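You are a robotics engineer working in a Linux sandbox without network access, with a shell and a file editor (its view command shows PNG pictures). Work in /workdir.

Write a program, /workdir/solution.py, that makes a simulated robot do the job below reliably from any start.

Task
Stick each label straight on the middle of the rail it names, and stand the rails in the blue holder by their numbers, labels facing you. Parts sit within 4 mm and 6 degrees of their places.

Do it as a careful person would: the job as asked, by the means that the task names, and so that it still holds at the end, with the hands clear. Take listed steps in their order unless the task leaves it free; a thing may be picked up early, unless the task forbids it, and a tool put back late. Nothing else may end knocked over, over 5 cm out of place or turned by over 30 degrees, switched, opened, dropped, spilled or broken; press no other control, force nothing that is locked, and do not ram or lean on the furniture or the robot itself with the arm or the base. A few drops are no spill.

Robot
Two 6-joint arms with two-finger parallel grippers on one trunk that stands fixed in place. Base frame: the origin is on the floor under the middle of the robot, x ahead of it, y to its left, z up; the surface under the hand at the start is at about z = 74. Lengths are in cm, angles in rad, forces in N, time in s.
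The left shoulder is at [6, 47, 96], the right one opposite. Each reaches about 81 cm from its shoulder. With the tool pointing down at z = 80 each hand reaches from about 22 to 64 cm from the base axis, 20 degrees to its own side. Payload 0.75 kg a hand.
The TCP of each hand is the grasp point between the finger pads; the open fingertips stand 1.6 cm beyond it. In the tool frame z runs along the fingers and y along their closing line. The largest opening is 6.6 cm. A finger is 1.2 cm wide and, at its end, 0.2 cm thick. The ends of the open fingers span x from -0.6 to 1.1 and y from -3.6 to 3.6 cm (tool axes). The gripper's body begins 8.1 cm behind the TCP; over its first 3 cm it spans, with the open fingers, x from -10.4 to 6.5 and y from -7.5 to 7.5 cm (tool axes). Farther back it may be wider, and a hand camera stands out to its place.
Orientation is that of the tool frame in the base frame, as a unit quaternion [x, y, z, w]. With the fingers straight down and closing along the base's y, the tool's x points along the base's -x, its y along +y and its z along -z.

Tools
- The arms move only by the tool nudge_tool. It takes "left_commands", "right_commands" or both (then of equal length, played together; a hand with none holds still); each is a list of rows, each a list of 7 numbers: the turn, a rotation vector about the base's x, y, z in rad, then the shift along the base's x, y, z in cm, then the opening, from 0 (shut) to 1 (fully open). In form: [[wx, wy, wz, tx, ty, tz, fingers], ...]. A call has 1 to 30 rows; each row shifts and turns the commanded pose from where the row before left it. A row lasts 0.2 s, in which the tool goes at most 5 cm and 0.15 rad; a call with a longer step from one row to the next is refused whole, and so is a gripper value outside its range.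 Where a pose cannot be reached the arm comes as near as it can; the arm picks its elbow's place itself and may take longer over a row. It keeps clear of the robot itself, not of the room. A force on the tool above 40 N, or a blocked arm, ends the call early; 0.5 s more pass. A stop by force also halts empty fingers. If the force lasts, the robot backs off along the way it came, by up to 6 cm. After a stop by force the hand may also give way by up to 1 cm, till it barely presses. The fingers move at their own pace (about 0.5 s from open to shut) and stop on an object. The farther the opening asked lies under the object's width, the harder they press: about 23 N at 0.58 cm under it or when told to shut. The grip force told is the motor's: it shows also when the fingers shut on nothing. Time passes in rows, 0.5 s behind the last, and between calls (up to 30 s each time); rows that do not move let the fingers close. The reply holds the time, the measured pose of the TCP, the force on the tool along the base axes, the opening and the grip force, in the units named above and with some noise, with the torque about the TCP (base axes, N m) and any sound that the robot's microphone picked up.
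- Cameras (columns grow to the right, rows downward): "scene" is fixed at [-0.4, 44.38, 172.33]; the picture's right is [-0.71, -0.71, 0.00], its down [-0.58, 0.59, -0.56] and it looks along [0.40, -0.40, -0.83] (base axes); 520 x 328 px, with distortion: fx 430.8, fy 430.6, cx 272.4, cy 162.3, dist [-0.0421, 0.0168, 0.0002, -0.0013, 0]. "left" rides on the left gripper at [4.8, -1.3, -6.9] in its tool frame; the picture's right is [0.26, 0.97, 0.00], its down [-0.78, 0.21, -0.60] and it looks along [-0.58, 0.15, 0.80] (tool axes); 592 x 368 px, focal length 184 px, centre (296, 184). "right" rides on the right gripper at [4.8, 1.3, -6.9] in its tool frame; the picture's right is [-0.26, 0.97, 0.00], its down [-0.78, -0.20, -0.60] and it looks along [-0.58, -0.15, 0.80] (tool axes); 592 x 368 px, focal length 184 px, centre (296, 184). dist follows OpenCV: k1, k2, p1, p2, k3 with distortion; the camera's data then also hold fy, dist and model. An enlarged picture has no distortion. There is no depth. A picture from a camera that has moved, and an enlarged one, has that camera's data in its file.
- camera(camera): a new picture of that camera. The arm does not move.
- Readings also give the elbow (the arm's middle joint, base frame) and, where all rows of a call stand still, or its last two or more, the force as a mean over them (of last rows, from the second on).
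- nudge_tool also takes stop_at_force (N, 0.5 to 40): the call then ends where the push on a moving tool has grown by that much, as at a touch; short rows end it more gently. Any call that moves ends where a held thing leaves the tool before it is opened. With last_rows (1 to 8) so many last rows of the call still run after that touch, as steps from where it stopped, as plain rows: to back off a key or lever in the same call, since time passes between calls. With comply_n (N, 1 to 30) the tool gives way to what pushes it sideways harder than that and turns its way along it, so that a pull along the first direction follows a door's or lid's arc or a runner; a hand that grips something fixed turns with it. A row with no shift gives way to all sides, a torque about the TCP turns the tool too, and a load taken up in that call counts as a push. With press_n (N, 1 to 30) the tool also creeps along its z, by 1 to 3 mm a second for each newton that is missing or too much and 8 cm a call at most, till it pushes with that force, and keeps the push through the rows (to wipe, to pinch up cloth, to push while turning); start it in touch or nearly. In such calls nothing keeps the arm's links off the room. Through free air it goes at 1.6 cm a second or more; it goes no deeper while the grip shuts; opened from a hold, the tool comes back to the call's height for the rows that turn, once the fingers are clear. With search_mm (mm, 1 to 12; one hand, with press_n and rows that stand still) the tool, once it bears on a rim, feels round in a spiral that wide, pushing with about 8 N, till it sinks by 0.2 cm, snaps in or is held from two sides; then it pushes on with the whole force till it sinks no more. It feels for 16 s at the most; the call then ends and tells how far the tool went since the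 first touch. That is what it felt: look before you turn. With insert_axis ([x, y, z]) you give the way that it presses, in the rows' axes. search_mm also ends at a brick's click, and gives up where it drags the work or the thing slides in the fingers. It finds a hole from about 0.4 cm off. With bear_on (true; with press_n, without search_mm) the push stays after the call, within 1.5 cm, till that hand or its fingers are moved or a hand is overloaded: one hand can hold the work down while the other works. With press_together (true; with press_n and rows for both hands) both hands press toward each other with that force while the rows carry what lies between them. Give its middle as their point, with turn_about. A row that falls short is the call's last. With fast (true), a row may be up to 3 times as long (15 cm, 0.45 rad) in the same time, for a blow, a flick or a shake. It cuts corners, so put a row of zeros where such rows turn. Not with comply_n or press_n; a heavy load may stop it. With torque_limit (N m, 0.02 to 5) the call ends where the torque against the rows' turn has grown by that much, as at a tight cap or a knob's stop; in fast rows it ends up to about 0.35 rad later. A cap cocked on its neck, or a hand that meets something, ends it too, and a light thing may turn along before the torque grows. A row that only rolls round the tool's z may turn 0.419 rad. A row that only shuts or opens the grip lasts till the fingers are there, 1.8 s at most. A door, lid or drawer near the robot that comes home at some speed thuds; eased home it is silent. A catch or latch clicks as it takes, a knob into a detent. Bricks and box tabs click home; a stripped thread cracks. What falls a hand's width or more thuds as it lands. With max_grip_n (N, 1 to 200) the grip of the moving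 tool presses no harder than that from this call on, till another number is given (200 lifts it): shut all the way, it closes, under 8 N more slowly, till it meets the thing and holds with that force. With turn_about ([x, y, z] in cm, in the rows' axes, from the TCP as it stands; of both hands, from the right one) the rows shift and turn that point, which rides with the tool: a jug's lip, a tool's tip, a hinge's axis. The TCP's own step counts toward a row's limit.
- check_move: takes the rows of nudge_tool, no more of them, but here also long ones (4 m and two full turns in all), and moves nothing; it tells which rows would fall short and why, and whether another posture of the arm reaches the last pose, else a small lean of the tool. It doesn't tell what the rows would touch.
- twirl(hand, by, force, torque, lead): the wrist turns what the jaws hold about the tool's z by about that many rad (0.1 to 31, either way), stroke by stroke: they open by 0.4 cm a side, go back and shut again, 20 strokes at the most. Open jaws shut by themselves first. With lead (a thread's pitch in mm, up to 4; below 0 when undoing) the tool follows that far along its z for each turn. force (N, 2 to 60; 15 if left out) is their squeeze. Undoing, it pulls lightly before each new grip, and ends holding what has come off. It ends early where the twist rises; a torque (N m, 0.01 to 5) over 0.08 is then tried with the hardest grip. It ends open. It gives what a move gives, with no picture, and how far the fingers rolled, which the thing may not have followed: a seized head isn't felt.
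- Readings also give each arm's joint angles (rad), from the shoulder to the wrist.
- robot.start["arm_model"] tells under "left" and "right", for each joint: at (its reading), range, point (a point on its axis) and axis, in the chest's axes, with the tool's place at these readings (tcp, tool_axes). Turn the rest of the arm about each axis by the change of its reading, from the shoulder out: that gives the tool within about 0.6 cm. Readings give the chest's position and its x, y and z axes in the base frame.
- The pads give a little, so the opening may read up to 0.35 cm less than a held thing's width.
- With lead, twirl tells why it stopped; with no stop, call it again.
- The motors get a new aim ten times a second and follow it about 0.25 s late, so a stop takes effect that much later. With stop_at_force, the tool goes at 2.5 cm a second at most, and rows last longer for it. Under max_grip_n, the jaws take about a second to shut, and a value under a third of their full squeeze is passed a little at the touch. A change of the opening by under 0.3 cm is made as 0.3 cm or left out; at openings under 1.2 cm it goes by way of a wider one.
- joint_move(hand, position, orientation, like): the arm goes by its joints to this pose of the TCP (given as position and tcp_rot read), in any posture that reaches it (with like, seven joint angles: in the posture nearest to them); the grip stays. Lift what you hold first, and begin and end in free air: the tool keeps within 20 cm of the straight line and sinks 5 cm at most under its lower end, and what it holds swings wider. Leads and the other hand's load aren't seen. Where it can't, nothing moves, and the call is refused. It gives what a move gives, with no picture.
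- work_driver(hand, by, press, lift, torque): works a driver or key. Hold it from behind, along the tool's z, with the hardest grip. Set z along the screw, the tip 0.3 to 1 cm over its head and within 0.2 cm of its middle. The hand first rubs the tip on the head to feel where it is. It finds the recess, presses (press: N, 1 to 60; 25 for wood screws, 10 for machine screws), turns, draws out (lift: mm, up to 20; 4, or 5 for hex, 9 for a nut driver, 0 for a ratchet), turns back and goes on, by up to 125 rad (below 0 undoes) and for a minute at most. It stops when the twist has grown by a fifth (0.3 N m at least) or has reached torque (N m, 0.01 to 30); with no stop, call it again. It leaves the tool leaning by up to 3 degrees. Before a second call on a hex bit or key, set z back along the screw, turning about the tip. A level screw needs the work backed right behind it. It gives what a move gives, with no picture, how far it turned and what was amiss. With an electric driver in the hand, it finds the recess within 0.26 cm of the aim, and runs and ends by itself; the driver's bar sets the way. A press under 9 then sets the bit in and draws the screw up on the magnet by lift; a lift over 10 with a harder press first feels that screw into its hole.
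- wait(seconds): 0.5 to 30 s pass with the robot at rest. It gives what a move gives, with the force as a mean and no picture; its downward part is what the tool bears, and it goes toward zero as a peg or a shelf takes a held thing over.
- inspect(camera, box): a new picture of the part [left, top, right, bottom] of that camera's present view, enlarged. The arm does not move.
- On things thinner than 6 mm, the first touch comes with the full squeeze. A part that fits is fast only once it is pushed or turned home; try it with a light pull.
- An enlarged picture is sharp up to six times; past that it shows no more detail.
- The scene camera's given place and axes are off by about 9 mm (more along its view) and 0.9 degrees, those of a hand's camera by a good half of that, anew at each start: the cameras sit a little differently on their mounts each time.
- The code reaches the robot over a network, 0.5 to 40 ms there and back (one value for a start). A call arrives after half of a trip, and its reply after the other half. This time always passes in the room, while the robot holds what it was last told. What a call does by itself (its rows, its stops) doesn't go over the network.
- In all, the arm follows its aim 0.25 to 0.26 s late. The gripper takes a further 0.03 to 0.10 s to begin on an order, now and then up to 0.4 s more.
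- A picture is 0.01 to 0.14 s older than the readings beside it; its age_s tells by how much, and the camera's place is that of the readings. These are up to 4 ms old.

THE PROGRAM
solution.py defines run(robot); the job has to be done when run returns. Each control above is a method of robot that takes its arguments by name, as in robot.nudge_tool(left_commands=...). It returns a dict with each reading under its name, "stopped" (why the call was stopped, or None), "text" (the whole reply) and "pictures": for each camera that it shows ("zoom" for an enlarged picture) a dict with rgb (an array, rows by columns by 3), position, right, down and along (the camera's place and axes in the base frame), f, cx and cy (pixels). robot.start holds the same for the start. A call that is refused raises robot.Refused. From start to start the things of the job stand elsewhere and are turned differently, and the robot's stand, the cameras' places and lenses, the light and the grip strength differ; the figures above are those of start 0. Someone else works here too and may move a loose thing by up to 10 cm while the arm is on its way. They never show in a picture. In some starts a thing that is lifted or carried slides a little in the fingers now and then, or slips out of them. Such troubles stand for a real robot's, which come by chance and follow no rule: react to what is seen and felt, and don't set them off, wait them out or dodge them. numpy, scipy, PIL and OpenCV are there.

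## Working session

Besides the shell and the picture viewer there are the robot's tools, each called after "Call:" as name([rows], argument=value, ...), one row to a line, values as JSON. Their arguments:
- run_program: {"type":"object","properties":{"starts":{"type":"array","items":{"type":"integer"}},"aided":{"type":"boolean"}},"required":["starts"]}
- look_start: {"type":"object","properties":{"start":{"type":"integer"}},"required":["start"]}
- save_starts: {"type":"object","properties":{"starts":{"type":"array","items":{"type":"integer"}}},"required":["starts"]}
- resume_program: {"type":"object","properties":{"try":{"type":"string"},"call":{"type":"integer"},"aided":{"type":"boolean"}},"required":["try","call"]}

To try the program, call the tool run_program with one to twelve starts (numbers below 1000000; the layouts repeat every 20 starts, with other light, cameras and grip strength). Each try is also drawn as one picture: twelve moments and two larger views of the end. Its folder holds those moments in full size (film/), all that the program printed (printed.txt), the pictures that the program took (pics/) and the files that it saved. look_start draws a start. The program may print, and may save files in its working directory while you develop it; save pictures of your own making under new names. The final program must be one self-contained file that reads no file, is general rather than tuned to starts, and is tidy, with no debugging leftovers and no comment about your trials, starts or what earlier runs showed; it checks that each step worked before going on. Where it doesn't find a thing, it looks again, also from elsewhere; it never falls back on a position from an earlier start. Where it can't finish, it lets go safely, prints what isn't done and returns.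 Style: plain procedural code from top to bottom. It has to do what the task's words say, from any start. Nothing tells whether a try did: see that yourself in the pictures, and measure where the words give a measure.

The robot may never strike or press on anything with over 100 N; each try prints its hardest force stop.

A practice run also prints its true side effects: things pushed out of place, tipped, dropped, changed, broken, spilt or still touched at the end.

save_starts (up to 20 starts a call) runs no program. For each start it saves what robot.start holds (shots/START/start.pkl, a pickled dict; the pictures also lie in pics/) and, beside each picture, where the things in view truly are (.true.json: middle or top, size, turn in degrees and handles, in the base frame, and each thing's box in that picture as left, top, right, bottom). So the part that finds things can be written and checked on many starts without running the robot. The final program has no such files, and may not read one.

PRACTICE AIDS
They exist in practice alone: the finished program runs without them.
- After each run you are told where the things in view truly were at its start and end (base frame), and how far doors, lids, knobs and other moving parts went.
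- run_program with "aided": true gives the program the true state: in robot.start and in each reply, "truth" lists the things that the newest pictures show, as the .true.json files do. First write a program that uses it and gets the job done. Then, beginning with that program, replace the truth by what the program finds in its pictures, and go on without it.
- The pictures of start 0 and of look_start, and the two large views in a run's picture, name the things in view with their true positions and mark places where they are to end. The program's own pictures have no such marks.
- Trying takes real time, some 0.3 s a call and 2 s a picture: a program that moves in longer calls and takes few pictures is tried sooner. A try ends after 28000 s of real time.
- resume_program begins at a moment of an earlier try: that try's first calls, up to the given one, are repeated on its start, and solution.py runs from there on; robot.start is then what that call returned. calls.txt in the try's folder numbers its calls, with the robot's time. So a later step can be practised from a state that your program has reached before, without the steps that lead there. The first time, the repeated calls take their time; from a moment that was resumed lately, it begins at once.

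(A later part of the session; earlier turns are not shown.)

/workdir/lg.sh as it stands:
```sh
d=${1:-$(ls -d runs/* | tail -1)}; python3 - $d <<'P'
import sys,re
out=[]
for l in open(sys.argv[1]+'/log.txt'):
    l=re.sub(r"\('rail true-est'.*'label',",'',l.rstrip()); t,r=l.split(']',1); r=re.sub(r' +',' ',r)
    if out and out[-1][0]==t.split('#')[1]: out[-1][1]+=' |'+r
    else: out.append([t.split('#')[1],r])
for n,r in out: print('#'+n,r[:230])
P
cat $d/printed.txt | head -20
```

```bash
cd /workdir && cat src/c_things.py src/d_room.py
```

```text
# ---------------------------------------------------------------- the things

RAIL_LENGTH = {"grey": 15.0, "oak": 18.0, "white": 21.0, "walnut": 24.0}
RAIL_WIDTH, RAIL_THICKNESS = 5.5, 1.8
LABEL_PITCH, OVERHANG, DISPENSER_HEIGHT = 6.0, 2.4, 7.55
POCKET_PITCH, HOLDER_HEIGHT, POCKET_FLOOR = 7.17, 4.8, 0.8
SWATCH = (-0.07, 1.75, 1.07, 2.78)
LABEL_MODEL = np.vstack([outline(rectangle(-2, 2, -3, 3), 1), outline(rectangle(*SWATCH), -1)])
ON_FACE = shift(z=RAIL_THICKNESS / 2)
PLATFORM = (shift(-15, 0, 80.5), np.array([33.0, 60.0, 3.0]))       # the robot's own


def place(name, x=None):
    """Frame of a thing on the table: x to its right, y along it or away from its front."""
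    px, py, yaw, rise, pitch, roll = value(name, x)
    height = DISPENSER_HEIGHT if name == "dispenser" else 0 if name == "holder" else RAIL_THICKNESS / 2
    return shift(px, py, value("table", x)[0] + height + rise) @ about_z(yaw) @ about_x(pitch) @ about_y(roll)


def set_place(name, T, spread=(0.3, 0.3, 0.02), leaning=False):
    """Things lie flat, but for a rail that has fallen on something."""
    lean = np.array([T[2, 3] - value("table")[0] - RAIL_THICKNESS / 2, *np.arcsin(0.999 * T[2, 1::-1]) * (1, -1)])
    add_unknown(name, [T[0, 3], T[1, 3], yaw_of(T[:2, 0]), *lean * leaning],
                [*spread, *np.multiply((0.4, 0.05, 0.05), leaning)])
    S["where"][name] = "table"


def leans(name):
    return S["where"].get(name) == "table" and value(name)[3:].any()


def label_slot(k):
    return shift((k - 1.5) * LABEL_PITCH)


def pocket(number, x=None):
    return place("holder", x) @ shift((number - 2.5) * POCKET_PITCH, 0, POCKET_FLOOR)


def standing(name, x=None):
    """Frame of a rail that stands in its pocket with the label to the front."""
    return pocket(S["number"][name], x) @ shift(z=RAIL_LENGTH[name] / 2) @ about_x(np.pi / 2)


def in_hand(x=None):
    """The held rail's frame in the tool's; it may have slid and turned between the pads."""
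    pads = shift(*apply(S["grasp"], TIP - (0, 0, 0.7)))
    return inv(S["grasp"]) @ pads @ small_move(value("slip", x)) @ inv(pads)


def pose(name):
    where = S["where"][name]
    return place(name) if where == "table" else standing(name) if where == "holder" else tool_pose(where) @ in_hand()


def shape(name):
    """The boxes that make up a thing: middle and half sizes."""
    if name == "holder":
        return [(shift(z=2.4), np.array([14.75, 2.0, 2.4])), (shift(z=0.4), np.array([17.2, 3.3, 0.4]))]
    if name == "dispenser":
        return [(shift(0, 4.15, -3.8), np.array([12.5, 4.75, 3.75]))]
    return [(np.eye(4), np.array([RAIL_WIDTH, RAIL_LENGTH[name], RAIL_THICKNESS]) / 2)]


def boxes(but=()):
    return [PLATFORM] + [(pose(name) @ B, half) for name in S["where"] if name not in but for B, half in shape(name)]


def corners(half):
    return np.array([(a, b, c) for a in (1, -1) for b in (1, -1) for c in (1, -1)]) * half


def blocked(eye, points, obstacles, grow):
    """Which points are hidden from the eye by one of the boxes."""
    hit = np.zeros(points.shape[:-1], bool)
    for B, half in obstacles:
        start = apply(inv(B), eye)
        way = apply(inv(B), points) - start + 1e-9
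        near, far = (-np.sign(way) * (half + grow) - start) / way, (np.sign(way) * (half + grow) - start) / way
        hit |= np.maximum(near.max(-1), 0) < np.minimum(far.min(-1), 1)
    return hit


def model_of(name):
    """All the edges of a thing."""
    if name == "dispenser":
        parts = [outline(rectangle(-11.95, 11.95, -0.6, 8.38), 1, 0.4, (1, 2, 3))]
        parts += [moved(LABEL_MODEL, T) for T in S["on liner"].values()]
    elif name == "holder":
        parts = [outline(rectangle(-14.73, 14.73, -2, 2, HOLDER_HEIGHT), 0, 0.5, (1, 2, 3)),
                 outline(rectangle(-17.2, 17.2, -3.3, 3.3, POCKET_FLOOR), 0, 0.8)]
        for k in range(4):
            middle = shift((k - 1.5) * POCKET_PITCH)
            parts += [moved(outline(rectangle(-3.11, 3.11, -1.21, 1.21, HOLDER_HEIGHT), -1, 0.35), middle),
                      moved(outline(rectangle(-1.53, 1.53, 1.12, 3.97, 2.0), 1), middle @ about_x(np.pi / 2))]
    else:
        ends = corners(shape(name)[0][1])
        parts = [edge(a, b, np.zeros(3), 0, int(norm(a - b) * (2.5 if a[1] != b[1] else 4)))[1:-1]
                 for a in ends for b in ends if (a != b).sum() == 1 and (a >= b).all()]
    return np.vstack(parts)


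def with_label(name):
    """A thing's edges and those of its label, which tell its ends apart; on white only the swatch shows."""
    if name not in S["on rail"]:
        return model_of(name)
    label = outline(rectangle(*SWATCH), -1, 0.12) if name == "white" else LABEL_MODEL
    return np.vstack([model_of(name), moved(label, S["on rail"][name])])


def in_sight(view, name, T, model):
    """The part of a thing's model that nothing hides when the thing is at T."""
    eye, points = camera_pose(view)[:3, 3], apply(T, model[:, :3])
    own = [(T @ B, half) for B, half in shape(name)]
    return model[~blocked(eye, points, own, -0.04) & ~blocked(eye, points, boxes([name]), 0.15)]


# ---------------------------------------------------------------- finding things by colour

# lightness, warmth and greenness (logarithms of colour ratios) less those of the table, and their spreads
COLOURS = {"table": ((-0.05, 0, 0), (0.4, 0.1, 0.03)), "walnut": ((-0.45, 0.25, -0.14), (0.25, 0.09, 0.04)),
           "white": ((0.62, 0, -0.095), (0.18, 0.12, 0.035)), "oak": ((0.06, 0.59, -0.055), (0.3, 0.12, 0.04)),
           "grey": ((-0.1, -0.045, -0.1), (0.22, 0.08, 0.03)), "holder": ((-0.3, -0.95, -0.17), (0.5, 0.22, 0.07))}
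KINDS = list(COLOURS) + ["other", "unseen"]
CELL = 0.5
GRID = np.stack(np.meshgrid(np.arange(0, 90, CELL), np.arange(-90, 70, CELL)), -1)


def tones(light):
    r, g, b = np.moveaxis(np.log(light - 8), -1, 0)
    return np.stack([(r + g + b) / 3, r - b, g - (r + b) / 2], -1)


def kinds(view):
    """For each pixel, the index in KINDS of what it looks like."""
    if "kinds" not in view:
        c = tones(cv2.GaussianBlur(view["light"], (0, 0), 1))
        green = (c[..., 2] > 0.055) & (np.abs(c[..., 1] - 0.1) < 0.3) & (view["hidden"] == 0)
        if green.mean() > 0.04:
            S["table tones"][view["hand"]] = np.median(c[green], axis=0)
        c = c - S["table tones"][view["hand"]]
        unlike = [norm((c - mean) / spread, axis=2) for mean, spread in COLOURS.values()]
        view["kinds"] = np.argmin(unlike + [np.full(green.shape, 2.7)], axis=0).astype(np.uint8)
        view["kinds"][view["hidden"] > 0] = KINDS.index("unseen")
    return view["kinds"]


def kinds_at(view, points):
    """The kinds that are seen at points given in the camera's axes."""
    uv = pixels(view, points).astype(np.float32)
    uv[points[..., 2] < 1] = -9
    return cv2.remap(kinds(view), uv[..., 0], uv[..., 1], cv2.INTER_NEAREST, borderValue=KINDS.index("unseen"))


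def from_above(view, height, but):
    """The picture's kinds laid on a level plane over the table."""
    points = np.dstack([GRID, np.full(GRID.shape[:2], value("table")[0] + height)])
    C = camera_pose(view)
    plan = kinds_at(view, apply(inv(C), points))
    slanting = norm(points - C[:3, 3], axis=2) > 2.2 * (C[2, 3] - points[0, 0, 2])
    plan[slanting | blocked(C[:3, 3], points, boxes(but), 0)] = KINDS.index("unseen")
    return plan


def spot(view, name):
    """Where in the picture a patch of the thing's colour and size lies; None if nowhere."""
    if name == "holder":
        kind, height, inner, outer = "holder", 3.0, (14.5, 1.8), (19.0, 5.0)
    elif name == "dispenser":
        kind, height, inner, outer = "white", DISPENSER_HEIGHT, (11.6, 4.2), (12.6, 5.1)
    else:
        half = shape(name)[0][1][:2]
        kind, height, inner, outer = name, RAIL_THICKNESS, half - 0.3, half + 0.7
    plan = from_above(view, height, [name])
    alike = (plan == KINDS.index(kind)).astype(np.float32)
    inside = 2 * alike - (plan != KINDS.index("unseen"))
    around = np.float32([{"table": 1, "oak": 0, "walnut": 0, "unseen": 0, kind: -2}.get(k, -1) for k in KINDS])[plan]
    if alike.sum() * CELL ** 2 < 1.5 * inner[0] * inner[1]:
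        return None
    steps = np.arange(-44, 45) * CELL
    square, best = np.stack(np.meshgrid(steps, steps), -1), (1.0, None)
    for yaw in rad(np.arange(-180, 0, 4)):
        local = square @ about_z(yaw)[:2, :2]
        off = np.abs(local)
        body, ring = (off < inner).all(2), (off < np.add(outer, 1.5)).all(2) & (off > outer).any(2)
        if name == "dispenser":
            ring &= local[..., 1] > -inner[1]       # the labels stand out there
        elif name in S["on rail"]:
            body &= (off > (2.3, 3.3)).any(2)
        filled, framed = cv2.filter2D(inside, -1, body / body.sum()), cv2.filter2D(around, -1, ring / ring.sum())
        score = (filled + framed) * (filled > 0.55) * (framed > 0.25)
        if score.max() > best[0]:
            best = score.max(), shift(*GRID.reshape(-1, 2)[score.argmax()], value("table")[0] + height / 2) @ about_z(yaw)
    if best[1] is None:
        return None
    return best[1] @ (shift(y=-3.7) if name == "dispenser" else np.eye(4))


def looks_like(view, name, T):
    """Whether the ends of a thing at T, in the camera's axes, would lie on pixels of its colour."""
    if name == "holder":
        kind, points = name, [(x, y, HOLDER_HEIGHT) for x in (11, 12, 13, 14) for y in (-1.6, 1.6)]
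    elif name == "dispenser":
        kind, points = "white", [(x, y, 0) for x in (8, 9, 10, 11) for y in (4, 5, 6, 7.5)]
    else:
        kind, points = name, [(x, RAIL_LENGTH[name] / 2 - y, 0.9) for x in (-2, 0, 2) for y in (0.6, 1.4, 2.2, 3.5)]
    points = apply(T, np.r_[points, np.multiply(points, (1, -1, 1) if name in RAIL_LENGTH else (-1, 1, 1))])
    C = camera_pose(view)
    seen = kinds_at(view, points[None])[0][~blocked(C[:3, 3], apply(C, points), boxes([name]), 0.3)]
    return (seen == KINDS.index(kind)).sum() >= 0.75 * (seen != KINDS.index("unseen")).sum()


def refine(view, name, fits=None):
    """Measure a thing near its known place; given a list, only put the fit in there."""
    def accept(fit):
        alike = looks_like(view, name, fit["pose"]) or (
            fits is None and fit["share"] > 0.85 and np.diag(fit["noise"])[:2].max() < 0.2 ** 2)
        if alike and fits is not None:
            fits.append(fit)
        return alike and fits is None

    hand, way = view["hand"], camera_pose(view)[:3, 3] - place(name)[:3, 3]
    model = in_sight(view, name, place(name), model_of(name) if fits is None else with_label(name))
    return norm(way) < np.clip(way[2] / 0.45, 25, 58) and measure(
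        view, model, lambda x: inv(camera_pose(view, x)) @ place(name, x),
        [hand, hand + " camera", name, "table"], view["hidden"], least=(60, 0.62), accept=accept)


def look_alikes(view, name, T):
    """The poses at which a thing looks much as it does lying at T."""
    if name not in RAIL_LENGTH:
        return [T @ shift(k * (POCKET_PITCH if name == "holder" else LABEL_PITCH)) for k in (0, -1, 1)]
    ray = camera_pose(view)[:3, 3] - T[:3, 3]
    return [shift(*ray / ray[2] * RAIL_LENGTH[name] / 2 * abs(np.sin(tilt))) @ T @ about_z(yaw) @ about_x(tilt)
            for yaw in ((0, np.pi) if name in S["on rail"] else (0,))
            for tilt in rad((0, 5, -5, 12, -12, 19, -19, 27, -27) if name in S["fallen"] else (0,))]


def discover(view, name):
    """Look for a thing anywhere in the picture; if it isn't where it was, forget its old place."""
    guess, hand, fits = spot(view, name), view["hand"], []
    if guess is None:
        return False
    known = S["where"].get(name) == "table" and name not in S["lost"]
    if known and name in RAIL_LENGTH and guess[:2, 0] @ place(name)[:2, 0] < 0:
        guess = guess @ about_z(np.pi)
    before = S["x"].copy(), S["P"].copy(), dict(S["index"]), dict(S["where"])
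    for T in look_alikes(view, name, guess) + ([place(name)] if known else []):
        set_place(name, T, (0.7, 0.7, 0.04), leaning=T[2, 2] < 0.999)
        refine(view, name, fits)
    S["x"], S["P"], S["index"], S["where"] = before
    merit, fit = max(((f["count"] * f["share"], f) for f in fits), key=lambda pair: pair[0], default=(0, None))
    if fit is None or fit["share"] < 0.7:
        return False
    finding = (lambda x: inv(camera_pose(view, x)) @ place(name, x), [hand, hand + " camera", name, "table"],
               fit["pose"], fit["noise"])
    if known and learn(*finding):
        S["merit"][name] = max(merit, S["merit"][name])
        return True
    if known and merit < S["merit"][name] and (name == "holder" or fit["share"] < 0.8):     # the holder is fixed
        return False
    T, S["merit"][name] = camera_pose(view) @ fit["pose"], merit
    set_place(name, T, (5, 5, 0.3), leaning=name in S["fallen"] and T[2, 3] > guess[2, 3] + 0.35)
    learn(*finding)
    return True


def is_standing(view, name):
    """Whether a rail is seen in its pocket, where it may lean a little."""
    foot = shift(y=-RAIL_LENGTH[name] / 2)
    model = moved(in_sight(view, name, standing(name), model_of(name)), inv(foot))
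    eye = apply(inv(standing(name)), camera_pose(view)[:3, 3])
    if len(model) < 60 or norm(eye) > 35 or eye[2] < 0.2 * norm(eye):
        return False
    expected = inv(camera_pose(view)) @ standing(name) @ foot
    fit = search_edges(view, model, expected, np.diag(np.square((0.25, 0.2, 0.25, 0.03, 0.02, 0.015))), view["hidden"])
    off = difference(expected, fit["pose"])
    good = fit["count"] > 60 and fit["share"] > 0.82 and norm(off[:3]) < 1.2 and norm(off[3:]) < 0.17
    note(view, model, fit, ["standing"], good); say("standing", off.round(2), fit["count"], round(fit["share"], 2))  # DEV
    return good


def find(view, name):
    return (S["where"].get(name) == "table" and refine(view, name)) or discover(view, name)


def begin(robot):
    S.clear()
    S.update({"robot": robot, "reading": robot.start, "x": np.zeros(0), "P": np.zeros((0, 0)),
              "on liner": {k: label_slot(k) for k in range(4)}, "label in hand": None, "working": None, "pushed": 0,
              "to clutter": np.where(GRID[..., 0] < 50, 50 - GRID[..., 0], 0)})
    S.update({key: set() for key in ("lost", "fallen", "pressed", "true")})
    S.update({key: {} for key in ("index", "grip", "lead", "mount", "where", "merit", "on rail", "missed", "table tones")})
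    add_unknown("table", [74.0], [0.15])
    for hand in HANDS:
        S["grip"][hand], S["lead"][hand] = 1.0, np.zeros(6)
        S["mount"][hand] = inv(forward(hand, joints(hand))) @ camera_frame(robot.start["pictures"][hand])
        S["table tones"][hand] = np.array([4.7, 0.1, 0.1])
        add_unknown(hand, np.zeros(8), [0.008, 0.012, 0.012, 0.03, 0.025, 0.05, 0.004, 0.006])
        add_unknown(hand + " camera", np.zeros(6), [0.3, 0.3, 0.7, 0.008, 0.008, 0.008])


# ---------------------------------------------------------------- keeping clear

# balls (x, y, z, radius) that fill a shut finger, the hand and a label held by its end
FINGER_BALLS = np.array([(0.05, 0.1, 1.4, 0.2), (0.7, 0.1, 1.4, 0.2), (-0.2, 0.3, 0.5, 0.3), (0.8, 0.35, 0.5, 0.35),
                         (-0.4, 0.5, -0.6, 0.45), (0.8, 0.6, -0.6, 0.55), (-0.7, 0.8, -2, 0.7), (0.9, 1, -2, 0.9),
                         (-1, 1.3, -4, 1.2), (1.5, 1.4, -4, 1.4), (-1.3, 1.6, -6.3, 1.6), (1.3, 1.6, -6.3, 1.6)])
HAND_BALLS = np.array([(x, y, -9.4, 1.7) for x in (-1, 1.2) for y in (-6.2, -3.7, -1.2, 1.2, 3.7, 6.2)]
                      + [(5.4, -1.3, -7.7, 1.6), (5.4, 1.3, -7.7, 1.6), (-8.6, 0, -11.9, 2.9), (-4.8, 0, -13, 2.4),
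                         (0, 0, -12.5, 3.2), (0, 0, -16, 3.6), (0, 0, -20, 3.8)])
LABEL_BALLS = np.array([(x, 0, z, 0.6) for x in (-1.2, 0.4, 2) for z in (2.6, 4.4, 6.2)])
CLUTTER_TOP = 101.0
WRIST_BEND = 0.25       # the wrist is kept this far from straight, where the robot can't steer it
EASY_RANGE = np.array([[-2.97, -1.73, 0.6, -2.97, WRIST_BEND, -2.97], [2.97, 1.15, 2.86, 2.97, 2.14, 2.97]])


def map_table(views):
    """From several pictures: how far each cell is from the table's rim, and from unknown things on it."""
    plans = np.array([from_above(view, 0, ()) for view in views])
    green = cv2.morphologyEx(np.uint8((plans == KINDS.index("table")).any(0)), cv2.MORPH_OPEN, np.ones((5, 5)))
    _, parts, sizes, _ = cv2.connectedComponentsWithStats(green)
    top = np.zeros_like(green)
    cv2.fillConvexPoly(top, cv2.convexHull(cv2.findNonZero(np.uint8(parts == 1 + sizes[1:, 4].argmax()))), 1)
    clutter = top * (1 - green) * (plans != KINDS.index("unseen")).any(0)
    clutter = cv2.morphologyEx(clutter, cv2.MORPH_OPEN, np.ones((9, 9)))
    S["to rim"], S["to clutter"] = (cv2.distanceTransform(m, cv2.DIST_L2, 5) * CELL for m in (top, 1 - clutter))


def on_map(name, points):
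    cells = np.clip(np.rint((points[:, :2] - GRID[0, 0]) / CELL).astype(int), 0, np.array(GRID.shape[1::-1]) - 1)
    return S[name][cells[:, 1], cells[:, 0]]


def rail_balls(name, T):
    end = RAIL_LENGTH[name] / 2 - 0.7
    middles = apply(T, [(x, y, 0) for x in (-2.05, 0, 2.05) for y in np.linspace(-end, end, int(end) + 2)])
    return np.c_[middles, np.full(len(middles), 0.9)]


def room(but=()):
    """The boxes to keep clear of, stacked for room_around."""
    frames, halves = zip(*boxes(but))
    return inv(np.array(frames)), np.array(halves)


def room_around(balls, obstacles):
    """How near the balls come to each of the boxes, and to the unknown things."""
    frames, halves = obstacles
    points = balls[:, :3]
    out = np.abs(points @ frames[:, :3, :3].transpose(0, 2, 1) + frames[:, None, :3, 3]) - halves[:, None]
    to_boxes = norm(np.maximum(out, 0), axis=2) + np.minimum(out.max(2), 0)
    to_clutter = np.maximum(on_map("to clutter", points), points[:, 2] - CLUTTER_TOP)
    return (np.vstack([to_boxes, to_clutter]) - balls[:, 3]).min(1)


def clearance(hand, q, obstacles, opening, load=None):
    """How near the arm, and the balls that it carries, come to each obstacle, to the arm itself and to the
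    table, which the fingers' ends may touch."""
    q = q + joint_errors(hand, q)
    T, shoulder = forward(hand, q), SHOULDER[hand]
    finger = FINGER_BALLS + (0, opening / 2, 0, 0)
    tool = np.vstack([finger, finger * (1, -1, 1, 1), HAND_BALLS] + ([] if load is None else [load]))
    tool[:, :3] = apply(T, tool[:, :3])
    elbow = apply(shift(*shoulder) @ about_z(q[0]) @ about_y(q[1] + ELBOW_BEND), (0, 0, UPPER_ARM))
    forearm = np.c_[np.linspace(elbow, apply(T, (0, 0, -HAND)), 6), np.full(6, 3.6)]
    trunk = np.vstack([np.c_[np.linspace(shoulder, elbow, 7)[:6], [4.5, 4, 3.5, 3, 3, 3]], (*shoulder[:2], 87, 7)])
    to_self = norm(tool[:, None, :3] - trunk[:, :3], axis=2) - tool[:, 3:] - trunk[:, 3]
    body = tool[2 * len(finger):2 * len(finger) + len(HAND_BALLS)]
    lowest = min((body[:, 2] - body[:, 3]).min(), (tool[:, 2] - tool[:, 3]).min() + 1)
    return np.r_[room_around(np.vstack([tool, forearm]), obstacles), to_self.min(), lowest - value("table")[0]]


def reach(hand, T):
    """Joint readings for a pose at which the arm works well; None if there are none."""
    q = joints_for(hand, T)
    return q if q is not None and (q > EASY_RANGE[0]).all() and (q < EASY_RANGE[1]).all() else None


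def passable(hand, poses, obstacles, opening, least, load=None, step=2.5):
    """Whether the arm can go straight through the poses with more than the least clearance."""
    if any(reach(hand, T) is None for T in poses):
        return False
    path = line(hand, [poses[0], *poses], step)
    return bool(path) and all(q[4] > WRIST_BEND and clearance(hand, q, obstacles, opening, load).min() > least
                              for q in path)


def held_by(hand):
    return [name for name, where in S["where"].items() if where == hand]


def route(hand, goal, margin):
    """A joint path to a pose that keeps clear of everything, rising over things where needed."""
    held = held_by(hand)
    load = rail_balls(held[0], in_hand()) if held else LABEL_BALLS if S["label in hand"] and hand == "right" else None
    obstacles, opening = room(held), max(gap(hand), S["grip"][hand] * FULL_GAP)
    start, end = joints(hand), joints_for(hand, goal)
    if end is None:
        return None
    ends = [(forward(hand, q), clearance(hand, q, obstacles, opening, load)) for q in (start, end)]

    low = np.minimum(EASY_RANGE[0], np.minimum(start, end) - 0.05)
    high = np.maximum(EASY_RANGE[1], np.maximum(start, end) + 0.05)

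    def clear(path):
        for q in path:
            T = forward(hand, q)
            needed = np.minimum(*[near - 0.3 + 0.1 * norm(T[:3, 3] - E[:3, 3]) for E, near in ends]).clip(max=margin)
            if (q < low).any() or (q > high).any() or (clearance(hand, q, obstacles, opening, load) < needed).any():
                return False
        return True

    def by_joints(*stops):
        return [q for a, b in zip(stops, stops[1:])
                for q in np.linspace(a, b, int(np.abs((b - a) * (50, 50, 40, 20, 25, 12)).max() / 2.5) + 2)[1:]]

    here = tool_pose(hand)
    rises = sorted(((a, b) for a in (0, 4, 8, 14, 20) for b in (0, 4, 8, 14, 20)), key=sum)
    for a, b in rises if held else ():
        path = line(hand, [here, shift(z=a) @ here, shift(z=b) @ goal, goal], 2.5)
        if path and clear(path):
            return path
    for a, b in rises:
        up, down = line(hand, [here, shift(z=a) @ here]), line(hand, [shift(z=b) @ goal] * 2 + [goal])
        if up and down and clear(path := up + by_joints(up[-1], down[0]) + down):
            return path
    chance = np.random.default_rng(0)
    for _ in range(300):
        stops = [q + chance.normal((0, -0.3, -0.1, 0, 0.2, 0), (0.2, 0.2, 0.2, 0.3, 0.3, 0.3)) for q in (start, end)]
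        stops = np.clip(stops, *EASY_RANGE)
        if clear(stops) and clear(path := by_joints(start, *stops, end)):
            return path
    return None


def travel(hand, goal, within=0.4, margin=2.0):
    path = route(hand, goal, margin)
    if path is None:
        raise Trouble(f"the {hand} arm finds no free way")
    if not follow(hand, path, 2.6 if held_by(hand) else 4.5):
        raise Trouble(f"the {hand} arm was stopped on its way")
    settle(hand, path[-1], within)
```

```bash
cd /workdir && cat src/e_survey.py src/b_see.py
```

```text
# ---------------------------------------------------------------- looking round

# TCP (y toward the arm's own side), heading toward the middle, pitch and roll in degrees
LOOKOUTS = [((32, 15, 106), 20, 92, 0), ((36, 10, 104), 0, 92, -90), ((38, 33, 104), 0, 88, -90),
            ((40, 25, 104), 15, 75, 0), ((32, 47, 106), 0, 92, 0)]
MORE_LOOKOUTS = [((40, 55, 104), 0, 80, -90), ((34, 8, 100), 60, 85, 0), ((34, 25, 100), 0, 108, 0),
                 ((42, 40, 105), 10, 68, 0), ((42, 10, 104), 25, 72, 0), ((34, 30, 100), 30, 95, 90)]
FINGER_BOX = (148, 92, 444, 276)
THINGS = ("holder", "dispenser", *RAIL_LENGTH)
PRINT = np.array([(x, y, 0) for y in np.arange(1.0, 2.9, 0.1) for x in np.arange(-1.85, 1.9, 0.1)])
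NUMERALS = {1: [[(0.15, 0.72), (0.52, 0.92), (0.52, 0.08)], [(0.12, 0.08), (0.92, 0.08)]],
            2: [[(0.14, 0.72), (0.27, 0.9), (0.7, 0.9), (0.84, 0.7), (0.66, 0.48), (0.14, 0.08), (0.9, 0.08)]],
            3: [[(0.14, 0.75), (0.3, 0.92), (0.7, 0.92), (0.83, 0.72), (0.6, 0.53), (0.38, 0.53), (0.7, 0.5),
                 (0.86, 0.28), (0.7, 0.08), (0.28, 0.08), (0.1, 0.25)]],
            4: [[(0.7, 0.02), (0.7, 0.93), (0.1, 0.29), (0.98, 0.29)]]}


def lookout(hand, where, heading, pitch, roll):
    side = 1 if hand == "left" else -1
    return shift(where[0], side * where[1], where[2]) @ pointing(-side * rad(heading), rad(pitch), -side * rad(roll))


def park(hand):
    travel(hand, lookout(hand, *LOOKOUTS[-1]), 1.5)


def take_turn(hand):
    """The arms work one at a time: the other one waits over its own side."""
    if S["working"] not in (hand, None):
        park(S["working"])
    S["working"] = hand


def survey():
    """Find everything, and learn on the way how the arms and cameras really sit."""
    for hand in HANDS:
        park(hand)
    views = []
    for hand in ("right", "left"):
        take_turn(hand)
        close_ups = []
        for k, stand in enumerate(LOOKOUTS):
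            travel(hand, lookout(hand, *stand), 1.5)
            set_grip(hand, (FULL_GAP, 3.5)[k % 2])
            close_ups.append(look(hand, FINGER_BOX))
            set_grip(hand, FULL_GAP)
            views.append(look(hand))
        measure_fingers(hand, close_ups)
    for view in views:
        view["hidden"] = finger_mask(view)
        view["shows"] = [name for name in THINGS if discover(view, name)]
    for hand, stand in product(("right", "left"), MORE_LOOKOUTS):
        if len(S["where"]) < len(THINGS):
            take_turn(hand)
            travel(hand, lookout(hand, *stand), 1.5)
            views.append(look(hand))
            views[-1]["shows"] = [name for name in THINGS if discover(views[-1], name)]
    missing = [name for name in THINGS if name not in S["where"]]
    if "holder" in missing or "dispenser" in missing:
        raise Trouble("can't find the " + " or the ".join(missing))
    for view, name in product(views, list(S["where"])):       # by now, parts of things can be told apart too
        if name not in view["shows"]:
            refine(view, name)
    map_table(views)


def viewpoints(hand, point, distance):
    """Free poses from which the camera looks down at a point, the best first."""
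    radial, obstacles = yaw_of(point - SHOULDER[hand]), room()
    load = LABEL_BALLS if S["label in hand"] and hand == "right" else None
    for pitch in (95, 80, 65):
        for heading, roll in ((0, 0), (0, 90), (0, -90), (45, 0), (-45, 0), (45, 90), (-45, -90)):
            T = shift(*point) @ pointing(radial + rad(heading), rad(pitch), rad(roll)) @ shift(z=-distance)
            if passable(hand, [T], obstacles, FULL_GAP, 3, load):
                yield T


def search(name, hands):
    """Look for a thing that isn't where it was: from over its last place, then from all the lookouts."""
    last = place(name)[:3, 3] if name in S["index"] else np.array([35.0, 0, 75])
    stands = [(hand, T) for hand in hands for T in list(viewpoints(hand, last, 24))[:2]]
    stands += [(hand, lookout(hand, *stand)) for hand in hands for stand in LOOKOUTS + MORE_LOOKOUTS]
    for hand, T in stands:
        take_turn(hand)
        travel(hand, T, 1.5)
        view = look(hand)
        if discover(view, name):
            for other in [other for other, where in S["where"].items() if where == "table" and other != name]:
                find(view, other)
            return
        if name in S["on rail"] and is_standing(view, name):
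            S["where"][name] = "holder"
            return
    raise DeadEnd(f"can't find the {name}")


def doubt(name):
    """Allow for a thing having shifted a little, or for the arm erring otherwise in a new posture."""
    i = S["index"][name]
    S["P"][i, i] += np.diag(np.square((0.5, 0.5, 0.04, *np.multiply((0.2, 0.02, 0.02), leans(name)))))


def sight(view, name):
    """Measure a thing afresh; True if the picture fixes its place well."""
    hand = view["hand"]
    doubt(name)
    if not find(view, name):
        return False
    _, H = sensitivity(lambda x: inv(camera_pose(view, x)) @ place(name, x), [hand, hand + " camera", name], S["x"])
    return np.diag(H @ S["P"] @ H.T)[:2].max() < 0.15 ** 2


def best_match(cost):
    """The one-to-one pairing of rows with columns that costs least."""
    return min(permutations(range(len(cost))), key=lambda p: sum(row[k] for row, k in zip(cost, p)))


def label_patch(view, T, area):
    """The tones in a part of the label that lies at T."""
    x, y = np.meshgrid(np.linspace(*area[:2], 24), np.linspace(*area[2:], 32))
    return tones(sample(view["light"], pixels(view, apply(inv(camera_pose(view)) @ T, np.dstack([x, y, 0 * x])))))


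def shades(view, points):
    """The lightness at points given in the camera's axes, and which of them are in sight."""
    uv = pixels(view, points)
    return sample(np.log(view["light"].mean(2)), uv), sample(view["hidden"], uv, 1) == 0


def copy_print(view, T):
    """The print on the upper part of the label that lies at T."""
    spread = np.diag(np.square((0.2, 0.2, 0.02, 0.005, 0.005, 0.01)))
    seen = fit_edges(view, LABEL_MODEL, inv(camera_pose(view)) @ T, spread, (3, 2, 2), view["hidden"])["pose"]
    return shades(view, apply(seen, [PRINT]))[0][0]


def match_print(view, name, T, tilts=(0,)):
    """Find the upper end of a label that lies near T, and may rise behind that end.  Returns its
    x, y, turn and tilt from there, or None if it isn't seen."""
    end, across, back = inv(camera_pose(view)) @ T @ shift(y=3), PRINT[:, 0], PRINT[:, 1] - 3
    guesses = np.array(list(product(np.arange(-1, 1.1, 0.2), np.arange(-1.6, 1.7, 0.2), (-0.08, 0, 0.08), tilts)))
    steps = np.array(list(product((0, -1, 1), repeat=4))) * (0.1, 0.1, 0.04, 0.08 * (len(tilts) > 1))
    for k in range(14):
        x, y, yaw, tilt = guesses.T[..., None]
        c, s, along = np.cos(yaw), np.sin(yaw), back * np.cos(tilt)
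        got, seen = shades(view, apply(end, np.dstack([x + c * across - s * along, y + s * across + c * along,
                                                       -back * np.sin(tilt)])))
        share = seen.mean(1, keepdims=True) + 1e-6
        a, b = ((v - (v * seen).mean(1, keepdims=True) / share) * seen for v in (got, S["print"][name]))
        likeness = (a * b).sum(1) / np.maximum(norm(a, axis=1), 0.25 * norm(b, axis=1) + 1e-6) / (norm(b, axis=1) + 1e-6)
        likeness *= np.minimum(share[:, 0] / 0.35, 1)
        best = guesses[likeness.argmax()]
        guesses = np.maximum(best + steps * 0.8 ** k, (-9, -9, -9, 0))
    say("match", name, best[:2].round(2), np.degrees(best[2:]).round(1), likeness.max().round(2))  # DEV
    return best if likeness.max() > 0.75 else None


def read_labels(views):
    """Which rail each label names, by its swatch, and which number it bears."""
    numerals = []
    for strokes in NUMERALS.values():
        canvas = np.zeros((32, 24), np.uint8)
        cv2.polylines(canvas, [np.int32(np.multiply(s, (24, 32))) for s in strokes], False, 255, 4)
        numerals.append(cv2.GaussianBlur(np.float32(canvas), (0, 0), 1.5).ravel())
    colour_cost, number_cost, prints = np.zeros((4, 4)), np.zeros((4, 4)), []
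    for k in range(4):
        T = place("dispenser") @ label_slot(k)
        clear = [view for view in views if (kinds_at(view, apply(
            inv(camera_pose(view)) @ T, [rectangle(-2, 2, 1, 3)])) != KINDS.index("unseen")).all()]
        if not clear:
            return False
        prints.append(np.mean([copy_print(view, T) for view in clear], axis=0))
        for view in clear:
            paper = np.median(label_patch(view, T, (-1.9, -1.7, -2.5, 2.5)), axis=(0, 1))
            swatch = np.median(label_patch(view, T, (0.3, 1.4, 1.4, 2.4)), axis=(0, 1)) - paper
            colour_cost[k] += [norm((swatch + COLOURS["white"][0] - COLOURS[name][0]) * (1, 2, 2))
                               for name in RAIL_LENGTH]
            ink = -label_patch(view, T, (-1.62, -0.3, 1.1, 2.78))[..., 0].ravel()
            number_cost[k] -= np.corrcoef(ink, numerals)[0, 1:]
    names = [list(RAIL_LENGTH)[k] for k in best_match(colour_cost)]
    S["on liner"], S["print"] = {name: label_slot(k) for k, name in enumerate(names)}, dict(zip(names, prints))
    S["number"] = {name: k + 1 for name, k in zip(names, best_match(number_cost))}
    say(colour_cost.round(1).tolist(), number_cost.round(1).tolist(), S["number"])  # DEV
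    return True


def study_labels():
    """Look closely at the labels from several sides, which also trues up the right arm."""
    take_turn("right")
    views = []
    for heading, pitch, roll, distance in ((0, 95, 0, 14), (35, 70, 0, 14), (-35, 75, 90, 14), (10, 75, 90, 9),
                                           (-35, 75, 0, 14), (0, 85, 0, 20), (0, 85, -90, 18), (0, 70, 0, 20)):
        T = place("dispenser") @ pointing(rad(90 + heading), rad(pitch), rad(roll)) @ shift(-2, 0, -distance)
        if passable("right", [T], room(), FULL_GAP, 2):
            travel("right", T, 1.0)
            before, view = place("dispenser"), look("right")
            if not (discover(view, "dispenser") or refine(view, "dispenser")):
                search("dispenser", ["right"])
            views = views + [view] if norm(difference(before, place("dispenser"))[:2]) < 1.5 else []
            if len(views) >= 3 and read_labels(views):
                return
    if not read_labels(views):
        raise Trouble("can't read the labels")


# ---------------------------------------------------------------- edges in pictures

FINGER_EDGES = [((0.83, 0.16, 1.6), (1.67, 1.9, -2.5), 20), ((0.85, 0.01, 1.5), (-0.124, 0, 1.47), 8),
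                ((-0.124, 0, 1.47), (-1.718, 0.434, -2.995), 20)]
FINGER_HULLS = [[(0.85, 0, 1.55), (0.83, 0.16, 1.6), (-0.15, 0, 1.5), (1.67, 1.9, -2.5), (1.65, 0.4, -2.5),
                 (-3.05, 0.8, -6.7), (-3.05, 3, -6.7), (2.05, 2.8, -4.5)],
                [(1.65, 0.4, -2.5), (1.75, 2.4, -2.7), (2.65, 0.5, -3.6), (2.65, 2.4, -3.6), (2.95, 0.6, -4.4),
                 (2.95, 2.5, -4.4), (2.75, 0.7, -6), (2.75, 2.7, -6), (-1.25, 0.7, -6.7), (-1.25, 3, -6.7)]]


def camera_frame(picture):
    U, _, V = np.linalg.svd(np.stack([picture["right"], picture["down"], picture["along"]], 1))
    return frame(U @ V, picture["position"])


def look(hand, box=None):
    """A picture of the hand's camera, or an enlarged part of its view."""
    if box is None:
        picture = S["robot"].camera(camera=hand)["pictures"][hand]
    else:
        picture = S["robot"].inspect(camera=hand, box=[int(v) for v in box])["pictures"]["zoom"]
    q = joints(hand)
    view = dict(picture, hand=hand, q=q, gap=gap(hand),
                read=camera_frame(picture) @ inv(S["mount"][hand]) @ inv(forward(hand, q)),
                light=cv2.GaussianBlur(picture["rgb"].astype(np.float32), (0, 0), 0.7) + 12)
    view["hidden"] = finger_mask(view)
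    log_view(view)  # DEV
    return view


def mount(hand, x=None):
    e = value(hand + " camera", x)
    return S["mount"][hand] @ small_move(e)


def camera_pose(view, x=None):
    hand, q = view["hand"], view["q"]
    return view["read"] @ forward(hand, q + joint_errors(hand, q, x)) @ mount(hand, x)


def pixels(view, points):
    """Where points given in the camera's axes appear."""
    depth = np.maximum(points[..., 2:], 0.5)
    return view["f"] * points[..., :2] / depth + [view["cx"] - 0.5, view["cy"] - 0.5]


def sample(image, uv, outside=None):
    uv = uv.astype(np.float32)
    border = cv2.BORDER_REPLICATE if outside is None else cv2.BORDER_CONSTANT
    return cv2.remap(image, uv[..., 0], uv[..., 1], cv2.INTER_LINEAR, borderMode=border, borderValue=outside or 0)


def on_finger(points, side, opening):
    return (np.array(points, float) + [0, opening / 2, 0]) * [1, side, 1]


def cover(view, mask, points, grow=0):
    """Paint the outline of points given in the camera's axes into a mask."""
    hull = cv2.convexHull(np.clip(pixels(view, points), -20000, 20000).astype(np.int32))
    cv2.fillConvexPoly(mask, hull, 1)
    if grow:
        cv2.polylines(mask, [hull], True, 1, int(2 * grow * view["f"] / 184) + 1)


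def finger_mask(view):
    mask = np.zeros(view["rgb"].shape[:2], np.uint8)
    for side in (1, -1):
        for hull in FINGER_HULLS:
            cover(view, mask, apply(inv(mount(view["hand"])), on_finger(hull, side, view["gap"])), 2.5)
    return mask


def edge(a, b, inside, sign, count):
    """Points on an edge; each row: place, direction, way to the inside, +1 / -1 / 0 for a
    brighter / darker / unknown inside."""
    a, b = np.array(a, float), np.array(b, float)
    along = unit(b - a)
    inward = unit(inside - a - ((inside - a) @ along) * along)
    return np.array([np.r_[a + (b - a) * (k + 0.5) / count, along, inward, sign] for k in range(count)])


def outline(corners, sign, spacing=0.25, sides=(0, 1, 2, 3)):
    C = np.array(corners, float)
    return np.vstack([edge(C[k], C[(k + 1) % 4], C.mean(0), sign, max(2, int(norm(C[k] - C[(k + 1) % 4]) / spacing)))
                      for k in sides])


def rectangle(x0, x1, y0, y1, z=0):
    return [(x0, y0, z), (x1, y0, z), (x1, y1, z), (x0, y1, z)]


def moved(model, T):
    return np.c_[apply(T, model[:, :3]), model[:, 3:6] @ T[:3, :3].T, model[:, 6:9] @ T[:3, :3].T, model[:, 9]]


def find_edges(view, model, T, radius, hidden):
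    """The strongest edge across each model point: its place, normal, weight, and if it's in sight."""
    points = apply(T, model[:, :3])
    uv = pixels(view, points)
    along = pixels(view, apply(T, model[:, :3] + 0.01 * model[:, 3:6])) - uv
    along /= norm(along, axis=1)[:, None] + 1e-9
    normal = np.c_[-along[:, 1], along[:, 0]]
    inward = pixels(view, apply(T, model[:, :3] + 0.01 * model[:, 6:9])) - uv
    normal *= np.where((inward * normal).sum(1) < 0, -1, 1)[:, None]
    s = np.arange(-radius - 1, radius + 1.01, 0.5)
    across = uv[:, None] + s[None, :, None] * normal[:, None]
    profile = np.mean([sample(view["light"], across + k * along[:, None]) for k in (-3, -1.5, 0, 1.5, 3)], axis=0)
    slope, s = (profile[:, 4:] - profile[:, :-4]) / profile.mean(1, keepdims=True), s[2:-2]
    greenness = slope @ np.float32((-0.5, 1, -0.5))
    strength = np.where(model[:, 9:] * slope.mean(2) < 0, 0, np.sqrt((slope ** 2).mean(2) + 1.5 * greenness ** 2))
    low, mid, high = strength[:, :-2], strength[:, 1:-1], strength[:, 2:]
    peaks = np.sqrt(mid) * (mid >= np.maximum(low, high)) * (1 - 0.4 * (s[1:-1] / radius) ** 2)
    best = (np.arange(len(model)), peaks.argmax(1))
    low, mid, high = low[best], mid[best], high[best]
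    offset = s[1:-1][best[1]] + 0.25 * np.clip((low - high) / np.minimum(low - 2 * mid + high, -1e-6), -1, 1)
    found = uv + offset[:, None] * normal
    size = np.array(view["rgb"].shape[1::-1])
    seen = (uv > 2).all(1) & (uv < size - 3).all(1) & (points[:, 2] > 1)
    if hidden is not None:
        seen &= sample(hidden, np.stack([uv, found], 1)).max(1) == 0
    return found, normal, seen * (peaks[best] > 0) * np.clip((mid - 0.025) / 0.08, 0, 1), seen


def fit_edges(view, model, expected, spread, radii, hidden, start=None):
    """The pose, in the camera's axes, that lays the model on the picture's edges.  spread is the
    covariance of the expected pose."""
    T, stiffness = (expected if start is None else start), inv(spread)
    for radius in radii:
        found, normal, weight, seen = find_edges(view, model, T, radius, hidden)
        for share in (0.6, 0.4, 0.3, 0.25):
            points = apply(T, model[:, :3])
            error = ((pixels(view, points) - found) * normal).sum(1)
            depth = np.maximum(points[:, 2:], 0.5)
            slope = (np.c_[normal, -(normal * points[:, :2]).sum(1) / depth[:, 0]] * view["f"] / depth) @ T[:3, :3]
            J = np.c_[slope, np.cross(model[:, :3], slope)]
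            scale = max(0.7, radius * share)
            w = weight / (1 + (error / scale) ** 2) ** 2 / (4 * scale ** 2)
            information = J.T @ (J * w[:, None])
            T = T @ small_move(-np.linalg.solve(information + stiffness,
                                                J.T @ (w * error) + stiffness @ difference(expected, T)))
    good = (weight > 0.2) & (np.abs(error) < 1.2)
    return dict(pose=T, information=information, good=good, seen=seen, count=good.sum(),
                share=good.sum() / max(seen.sum(), 1))


def search_edges(view, model, expected, spread, hidden):
    """Like fit_edges, but from several first guesses where the expected pose is vague."""
    points = model[::7, :3]
    uv = pixels(view, apply(expected, points))
    inside = (uv > 0).all(1) & (uv < view["rgb"].shape[1::-1]).all(1)
    root, chance = np.linalg.cholesky(spread), np.random.default_rng(0)
    guesses = [expected @ small_move(root @ chance.normal(size=6)) for _ in range(48)]
    blur = np.mean([norm(pixels(view, apply(T, points)) - uv, axis=1)[inside].mean() for T in guesses]
                   ) if inside.any() else 0
    radii = [r for r in (12, 8, 5) if r < 2.5 * blur + 3] + [3, 2, 2]
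    best = fit_edges(view, model, expected, 4 * spread, radii, hidden)
    starts = [(expected, (3, 2, 2))] + [(T, radii) for T in guesses[:max(0, int(2 * blur - 6))]]
    for T, radii in starts:
        if best["share"] > 0.87 and best["count"] > 40:
            break
        best = max(best, fit_edges(view, model, expected, 4 * spread, radii, hidden, T), key=lambda f: f["count"])
    return best


def measure(view, model, pose_of, names, hidden, slack=(0.05, 0.003), least=(30, 0.55), accept=None):
    """Find a model near where the filter expects it in the picture, and learn from that."""
    if len(model) < least[0]:
        return False
    expected, H = sensitivity(pose_of, names, S["x"])
    floor = np.diag(np.repeat(slack, 3) ** 2)
    fit = search_edges(view, model, expected, H @ S["P"] @ H.T + 4 * floor, hidden)
    fit["noise"] = inv(fit["information"] + np.diag([0.01] * 3 + [1] * 3)) + floor
    ok = (fit["count"] >= least[0] and fit["share"] >= least[1] and (accept is None or accept(fit))
          and learn(pose_of, names, fit["pose"], fit["noise"]))
    note(view, model, fit, names, ok)  # DEV
    return ok


def fingers_model(opening):
    return np.vstack([edge(*on_finger([a, b, (0.15, 0.6, -0.6)], side, opening), -1, count)[1:-1]
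                      for side in (1, -1) for a, b, count in FINGER_EDGES])


def measure_fingers(hand, views):
    """Learn how the camera sits, from the pose at which it finds the fingers best in all the pictures."""
    def pose_of(x):
        return inv(mount(hand, x))

    def fits_near(T):
        spread = np.diag(np.repeat((0.03, 0.003), 3) ** 2)
        return [fit_edges(view, fingers_model(view["gap"]), T, spread, (3, 2), None) for view in views]

    expected, H = sensitivity(pose_of, [hand + " camera"], S["x"])
    found = [search_edges(view, fingers_model(view["gap"]), shift(*off) @ expected, H @ S["P"] @ H.T, None)["pose"]
             for view, off in zip(cycle(views), product((0, -0.6, 0.6), (0, -0.6, 0.6), (0, -1.2, 1.2)))]
    best = max(found, key=lambda T: sum(fit["count"] for fit in fits_near(T)))
    add_unknown(hand + " camera", difference(S["mount"][hand], inv(best)), np.repeat((0.05, 0.005), 3))
    for view in views:
        measure(view, fingers_model(view["gap"]), pose_of, [hand + " camera"], None, (0.015, 0.002), (50, 0.7))
```

```bash
cd /workdir && cat sm7.py lg2.sh ed.py exp_rel.py cases.py; ls runs | tail -20
```

```text
import sys,re,glob
for pat in sys.argv[1:]:
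  for d in sorted(glob.glob(f'runs/{pat}*')):
    try: L=open(d+'/log.txt').read().split('\n')
    except: continue
    out=[d[5:8]+'_'+d[14:], 'ND%d'%open(d+'/printed.txt').read().count('Not done')]
    for l in L:
        if not l.startswith('['): continue
        t,r=l.split(']',1); r=r.strip(); k=t.split('#')[1]; v=[float(x) for x in re.findall(r'-?\d+\.?\d*',r)]
        if r.startswith('pick'): out+=['|#'+k+r[5:7]+r[-2:]]
        if r.startswith('carry'): out.append('c'+r.split()[2][0].upper())
        if r.startswith('shove'): out.append('shove')
        if r.startswith('pushed'): out.append('pushed')
        if r.startswith('raise'): out.append('*')
        if r.startswith('trace') and '|' in r and int(r.split(',')[-1])>15: out.append('loose')
        if r.startswith('STOP'): out.append('<left tool>' if 'left the tool' in r else '<'+r[:60]+'>')
        if r.startswith('peel'): out.append(r.replace(' ',''))
        if r.startswith('aim'): out.append(f'a{10*v[1]:.0f}')
        if r.startswith('RELEASE'): out.append(f"r{10*v[1]:.0f}"+(f" {100*v[3]:.0f}>{100*v[6]:.0f}" if len(v)==9 else r[8:])+(f' H{v[-1]}' if v[-1]>.2 else ''))
        if r.startswith('LABEL'): out.append('=%.0f,%.0f,%.0f'%tuple(100*x for x in v))
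        if r.startswith('SETBACK'):
            s='<'+r[8:].replace('the ','')[:40]+'>'
            if s!=out[-1]: out+=['#'+k,s]
        if r.startswith('held rail not'): out.append('unmeasured')
    print(*out)
bash lg.sh runs/$1 | awk -F'[# ]' -v a=$2 -v b=$3 '/^#/ && ($2>=a && $2<=b)' | sed 's/| dab [-0-9. ]*//g; s/match //' | cut -c1-${4:-150}
def sub(f,a,b):
    f='/workdir/src/'+f+'.py'; s=open(f).read(); assert s.count(a)==1,(f,a,s.count(a)); open(f,'w').write(s.replace(a,b))
def cut(f,a,b,new):
    f='/workdir/src/'+f+'.py'; s=open(f).read(); i=s.index(a); j=s.index(b,i) if b else len(s); open(f,'w').write(s[:i]+new+s[j:])
import json
def setup(robot):
    global name,aim
    c=min(json.load(open('/workdir/cases.json')).values(),key=lambda c:abs(c['time']-robot.start['time']))
    name,a=c['name'],c['aim']
    restore_at(robot,c['path'],c['k'],[n for n in RAIL_LENGTH if n not in c['stood']],c['stood']); S['grip']['right']=0; S['label in hand']=name
    aim=shift(*a[:2])@about_z(a[2]); DEV['r0']=place(name)
def tr(tag=''):
    seen,tilt=sight_label(name,(0,.15,.3,.5)); p=apply(inv(place(name) @ ON_FACE) @ tool_pose("right"), TIP - (0, gap("right") / 2, 0))
    t=truth(name+' rail label',S['reading']); 
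    print(tag,f"{100*p[1]:.0f},{100*p[2]:.0f}|"+(f"{100*errors(seen)[1]:.0f},{np.degrees(tilt):.0f}" if seen is not None else '?')+f" r{10*difference(DEV['r0'],place(name))[1]:.0f}"+(f" h{10*(t['foot_top_z'][1]-75.8):.0f} t{t['tilt']:.0f}" if t else '')+f" f{S['reading']['right_ft_force'][2]:.0f}",end=';')
    if DEV.get('zoom'): both(tag)
    return seen is not None and abs(errors(seen)[1])<.5
def go(*rows): lead_label(place(name)@ON_FACE@aim,in_steps(rows))
import sys,re,glob,json,os
C=json.load(open('cases.json')) if os.path.exists('cases.json') else {}
for a in sys.argv[1:]:
    pat,want=a.split(':'); d=glob.glob(f'runs/{pat}')[0]; done=[]; stood=[]
    calls=[(int(m[1]),float(m[2])) for l in open(d+'/calls.txt') if (m:=re.match(r'\D*(\d+)\D.*?([\d.]+) s',l))]
    hit=None
    for l in open(d+'/log.txt'):
        m=re.match(r'\[(\d+)s #(\d+)\] (.*)',l)
        if not m: continue
        t,k,r=int(m[1]),int(m[2]),m[3]
        if r.startswith('pick '): name=r.split()[1]
        if r.startswith('raise'): stood.append(r.split()[1])
        if r.startswith('aim') and name==want:
            v=[float(x) for x in re.findall(r'-?\d+\.?\d*',r)]; c=min(calls,key=lambda c:abs(c[1]-t-.3))
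            hit=dict(path=d[5:],k=k,name=name,stood=list(stood),aim=v,call=c[0],time=c[1])
    C[a]=hit; print(a,hit['call'],hit['time'],hit['aim'])
json.dump(C,open('cases.json','w'))
126_start198
127_start127
128_start198
129_start198
130_start192
131_start192
132_start198
133_start198
134_start120
134_start126
134_start127
134_start131
134_start145
134_start192
134_start196
134_start198
135_start131
136_start120
137_start131
138_start120
```

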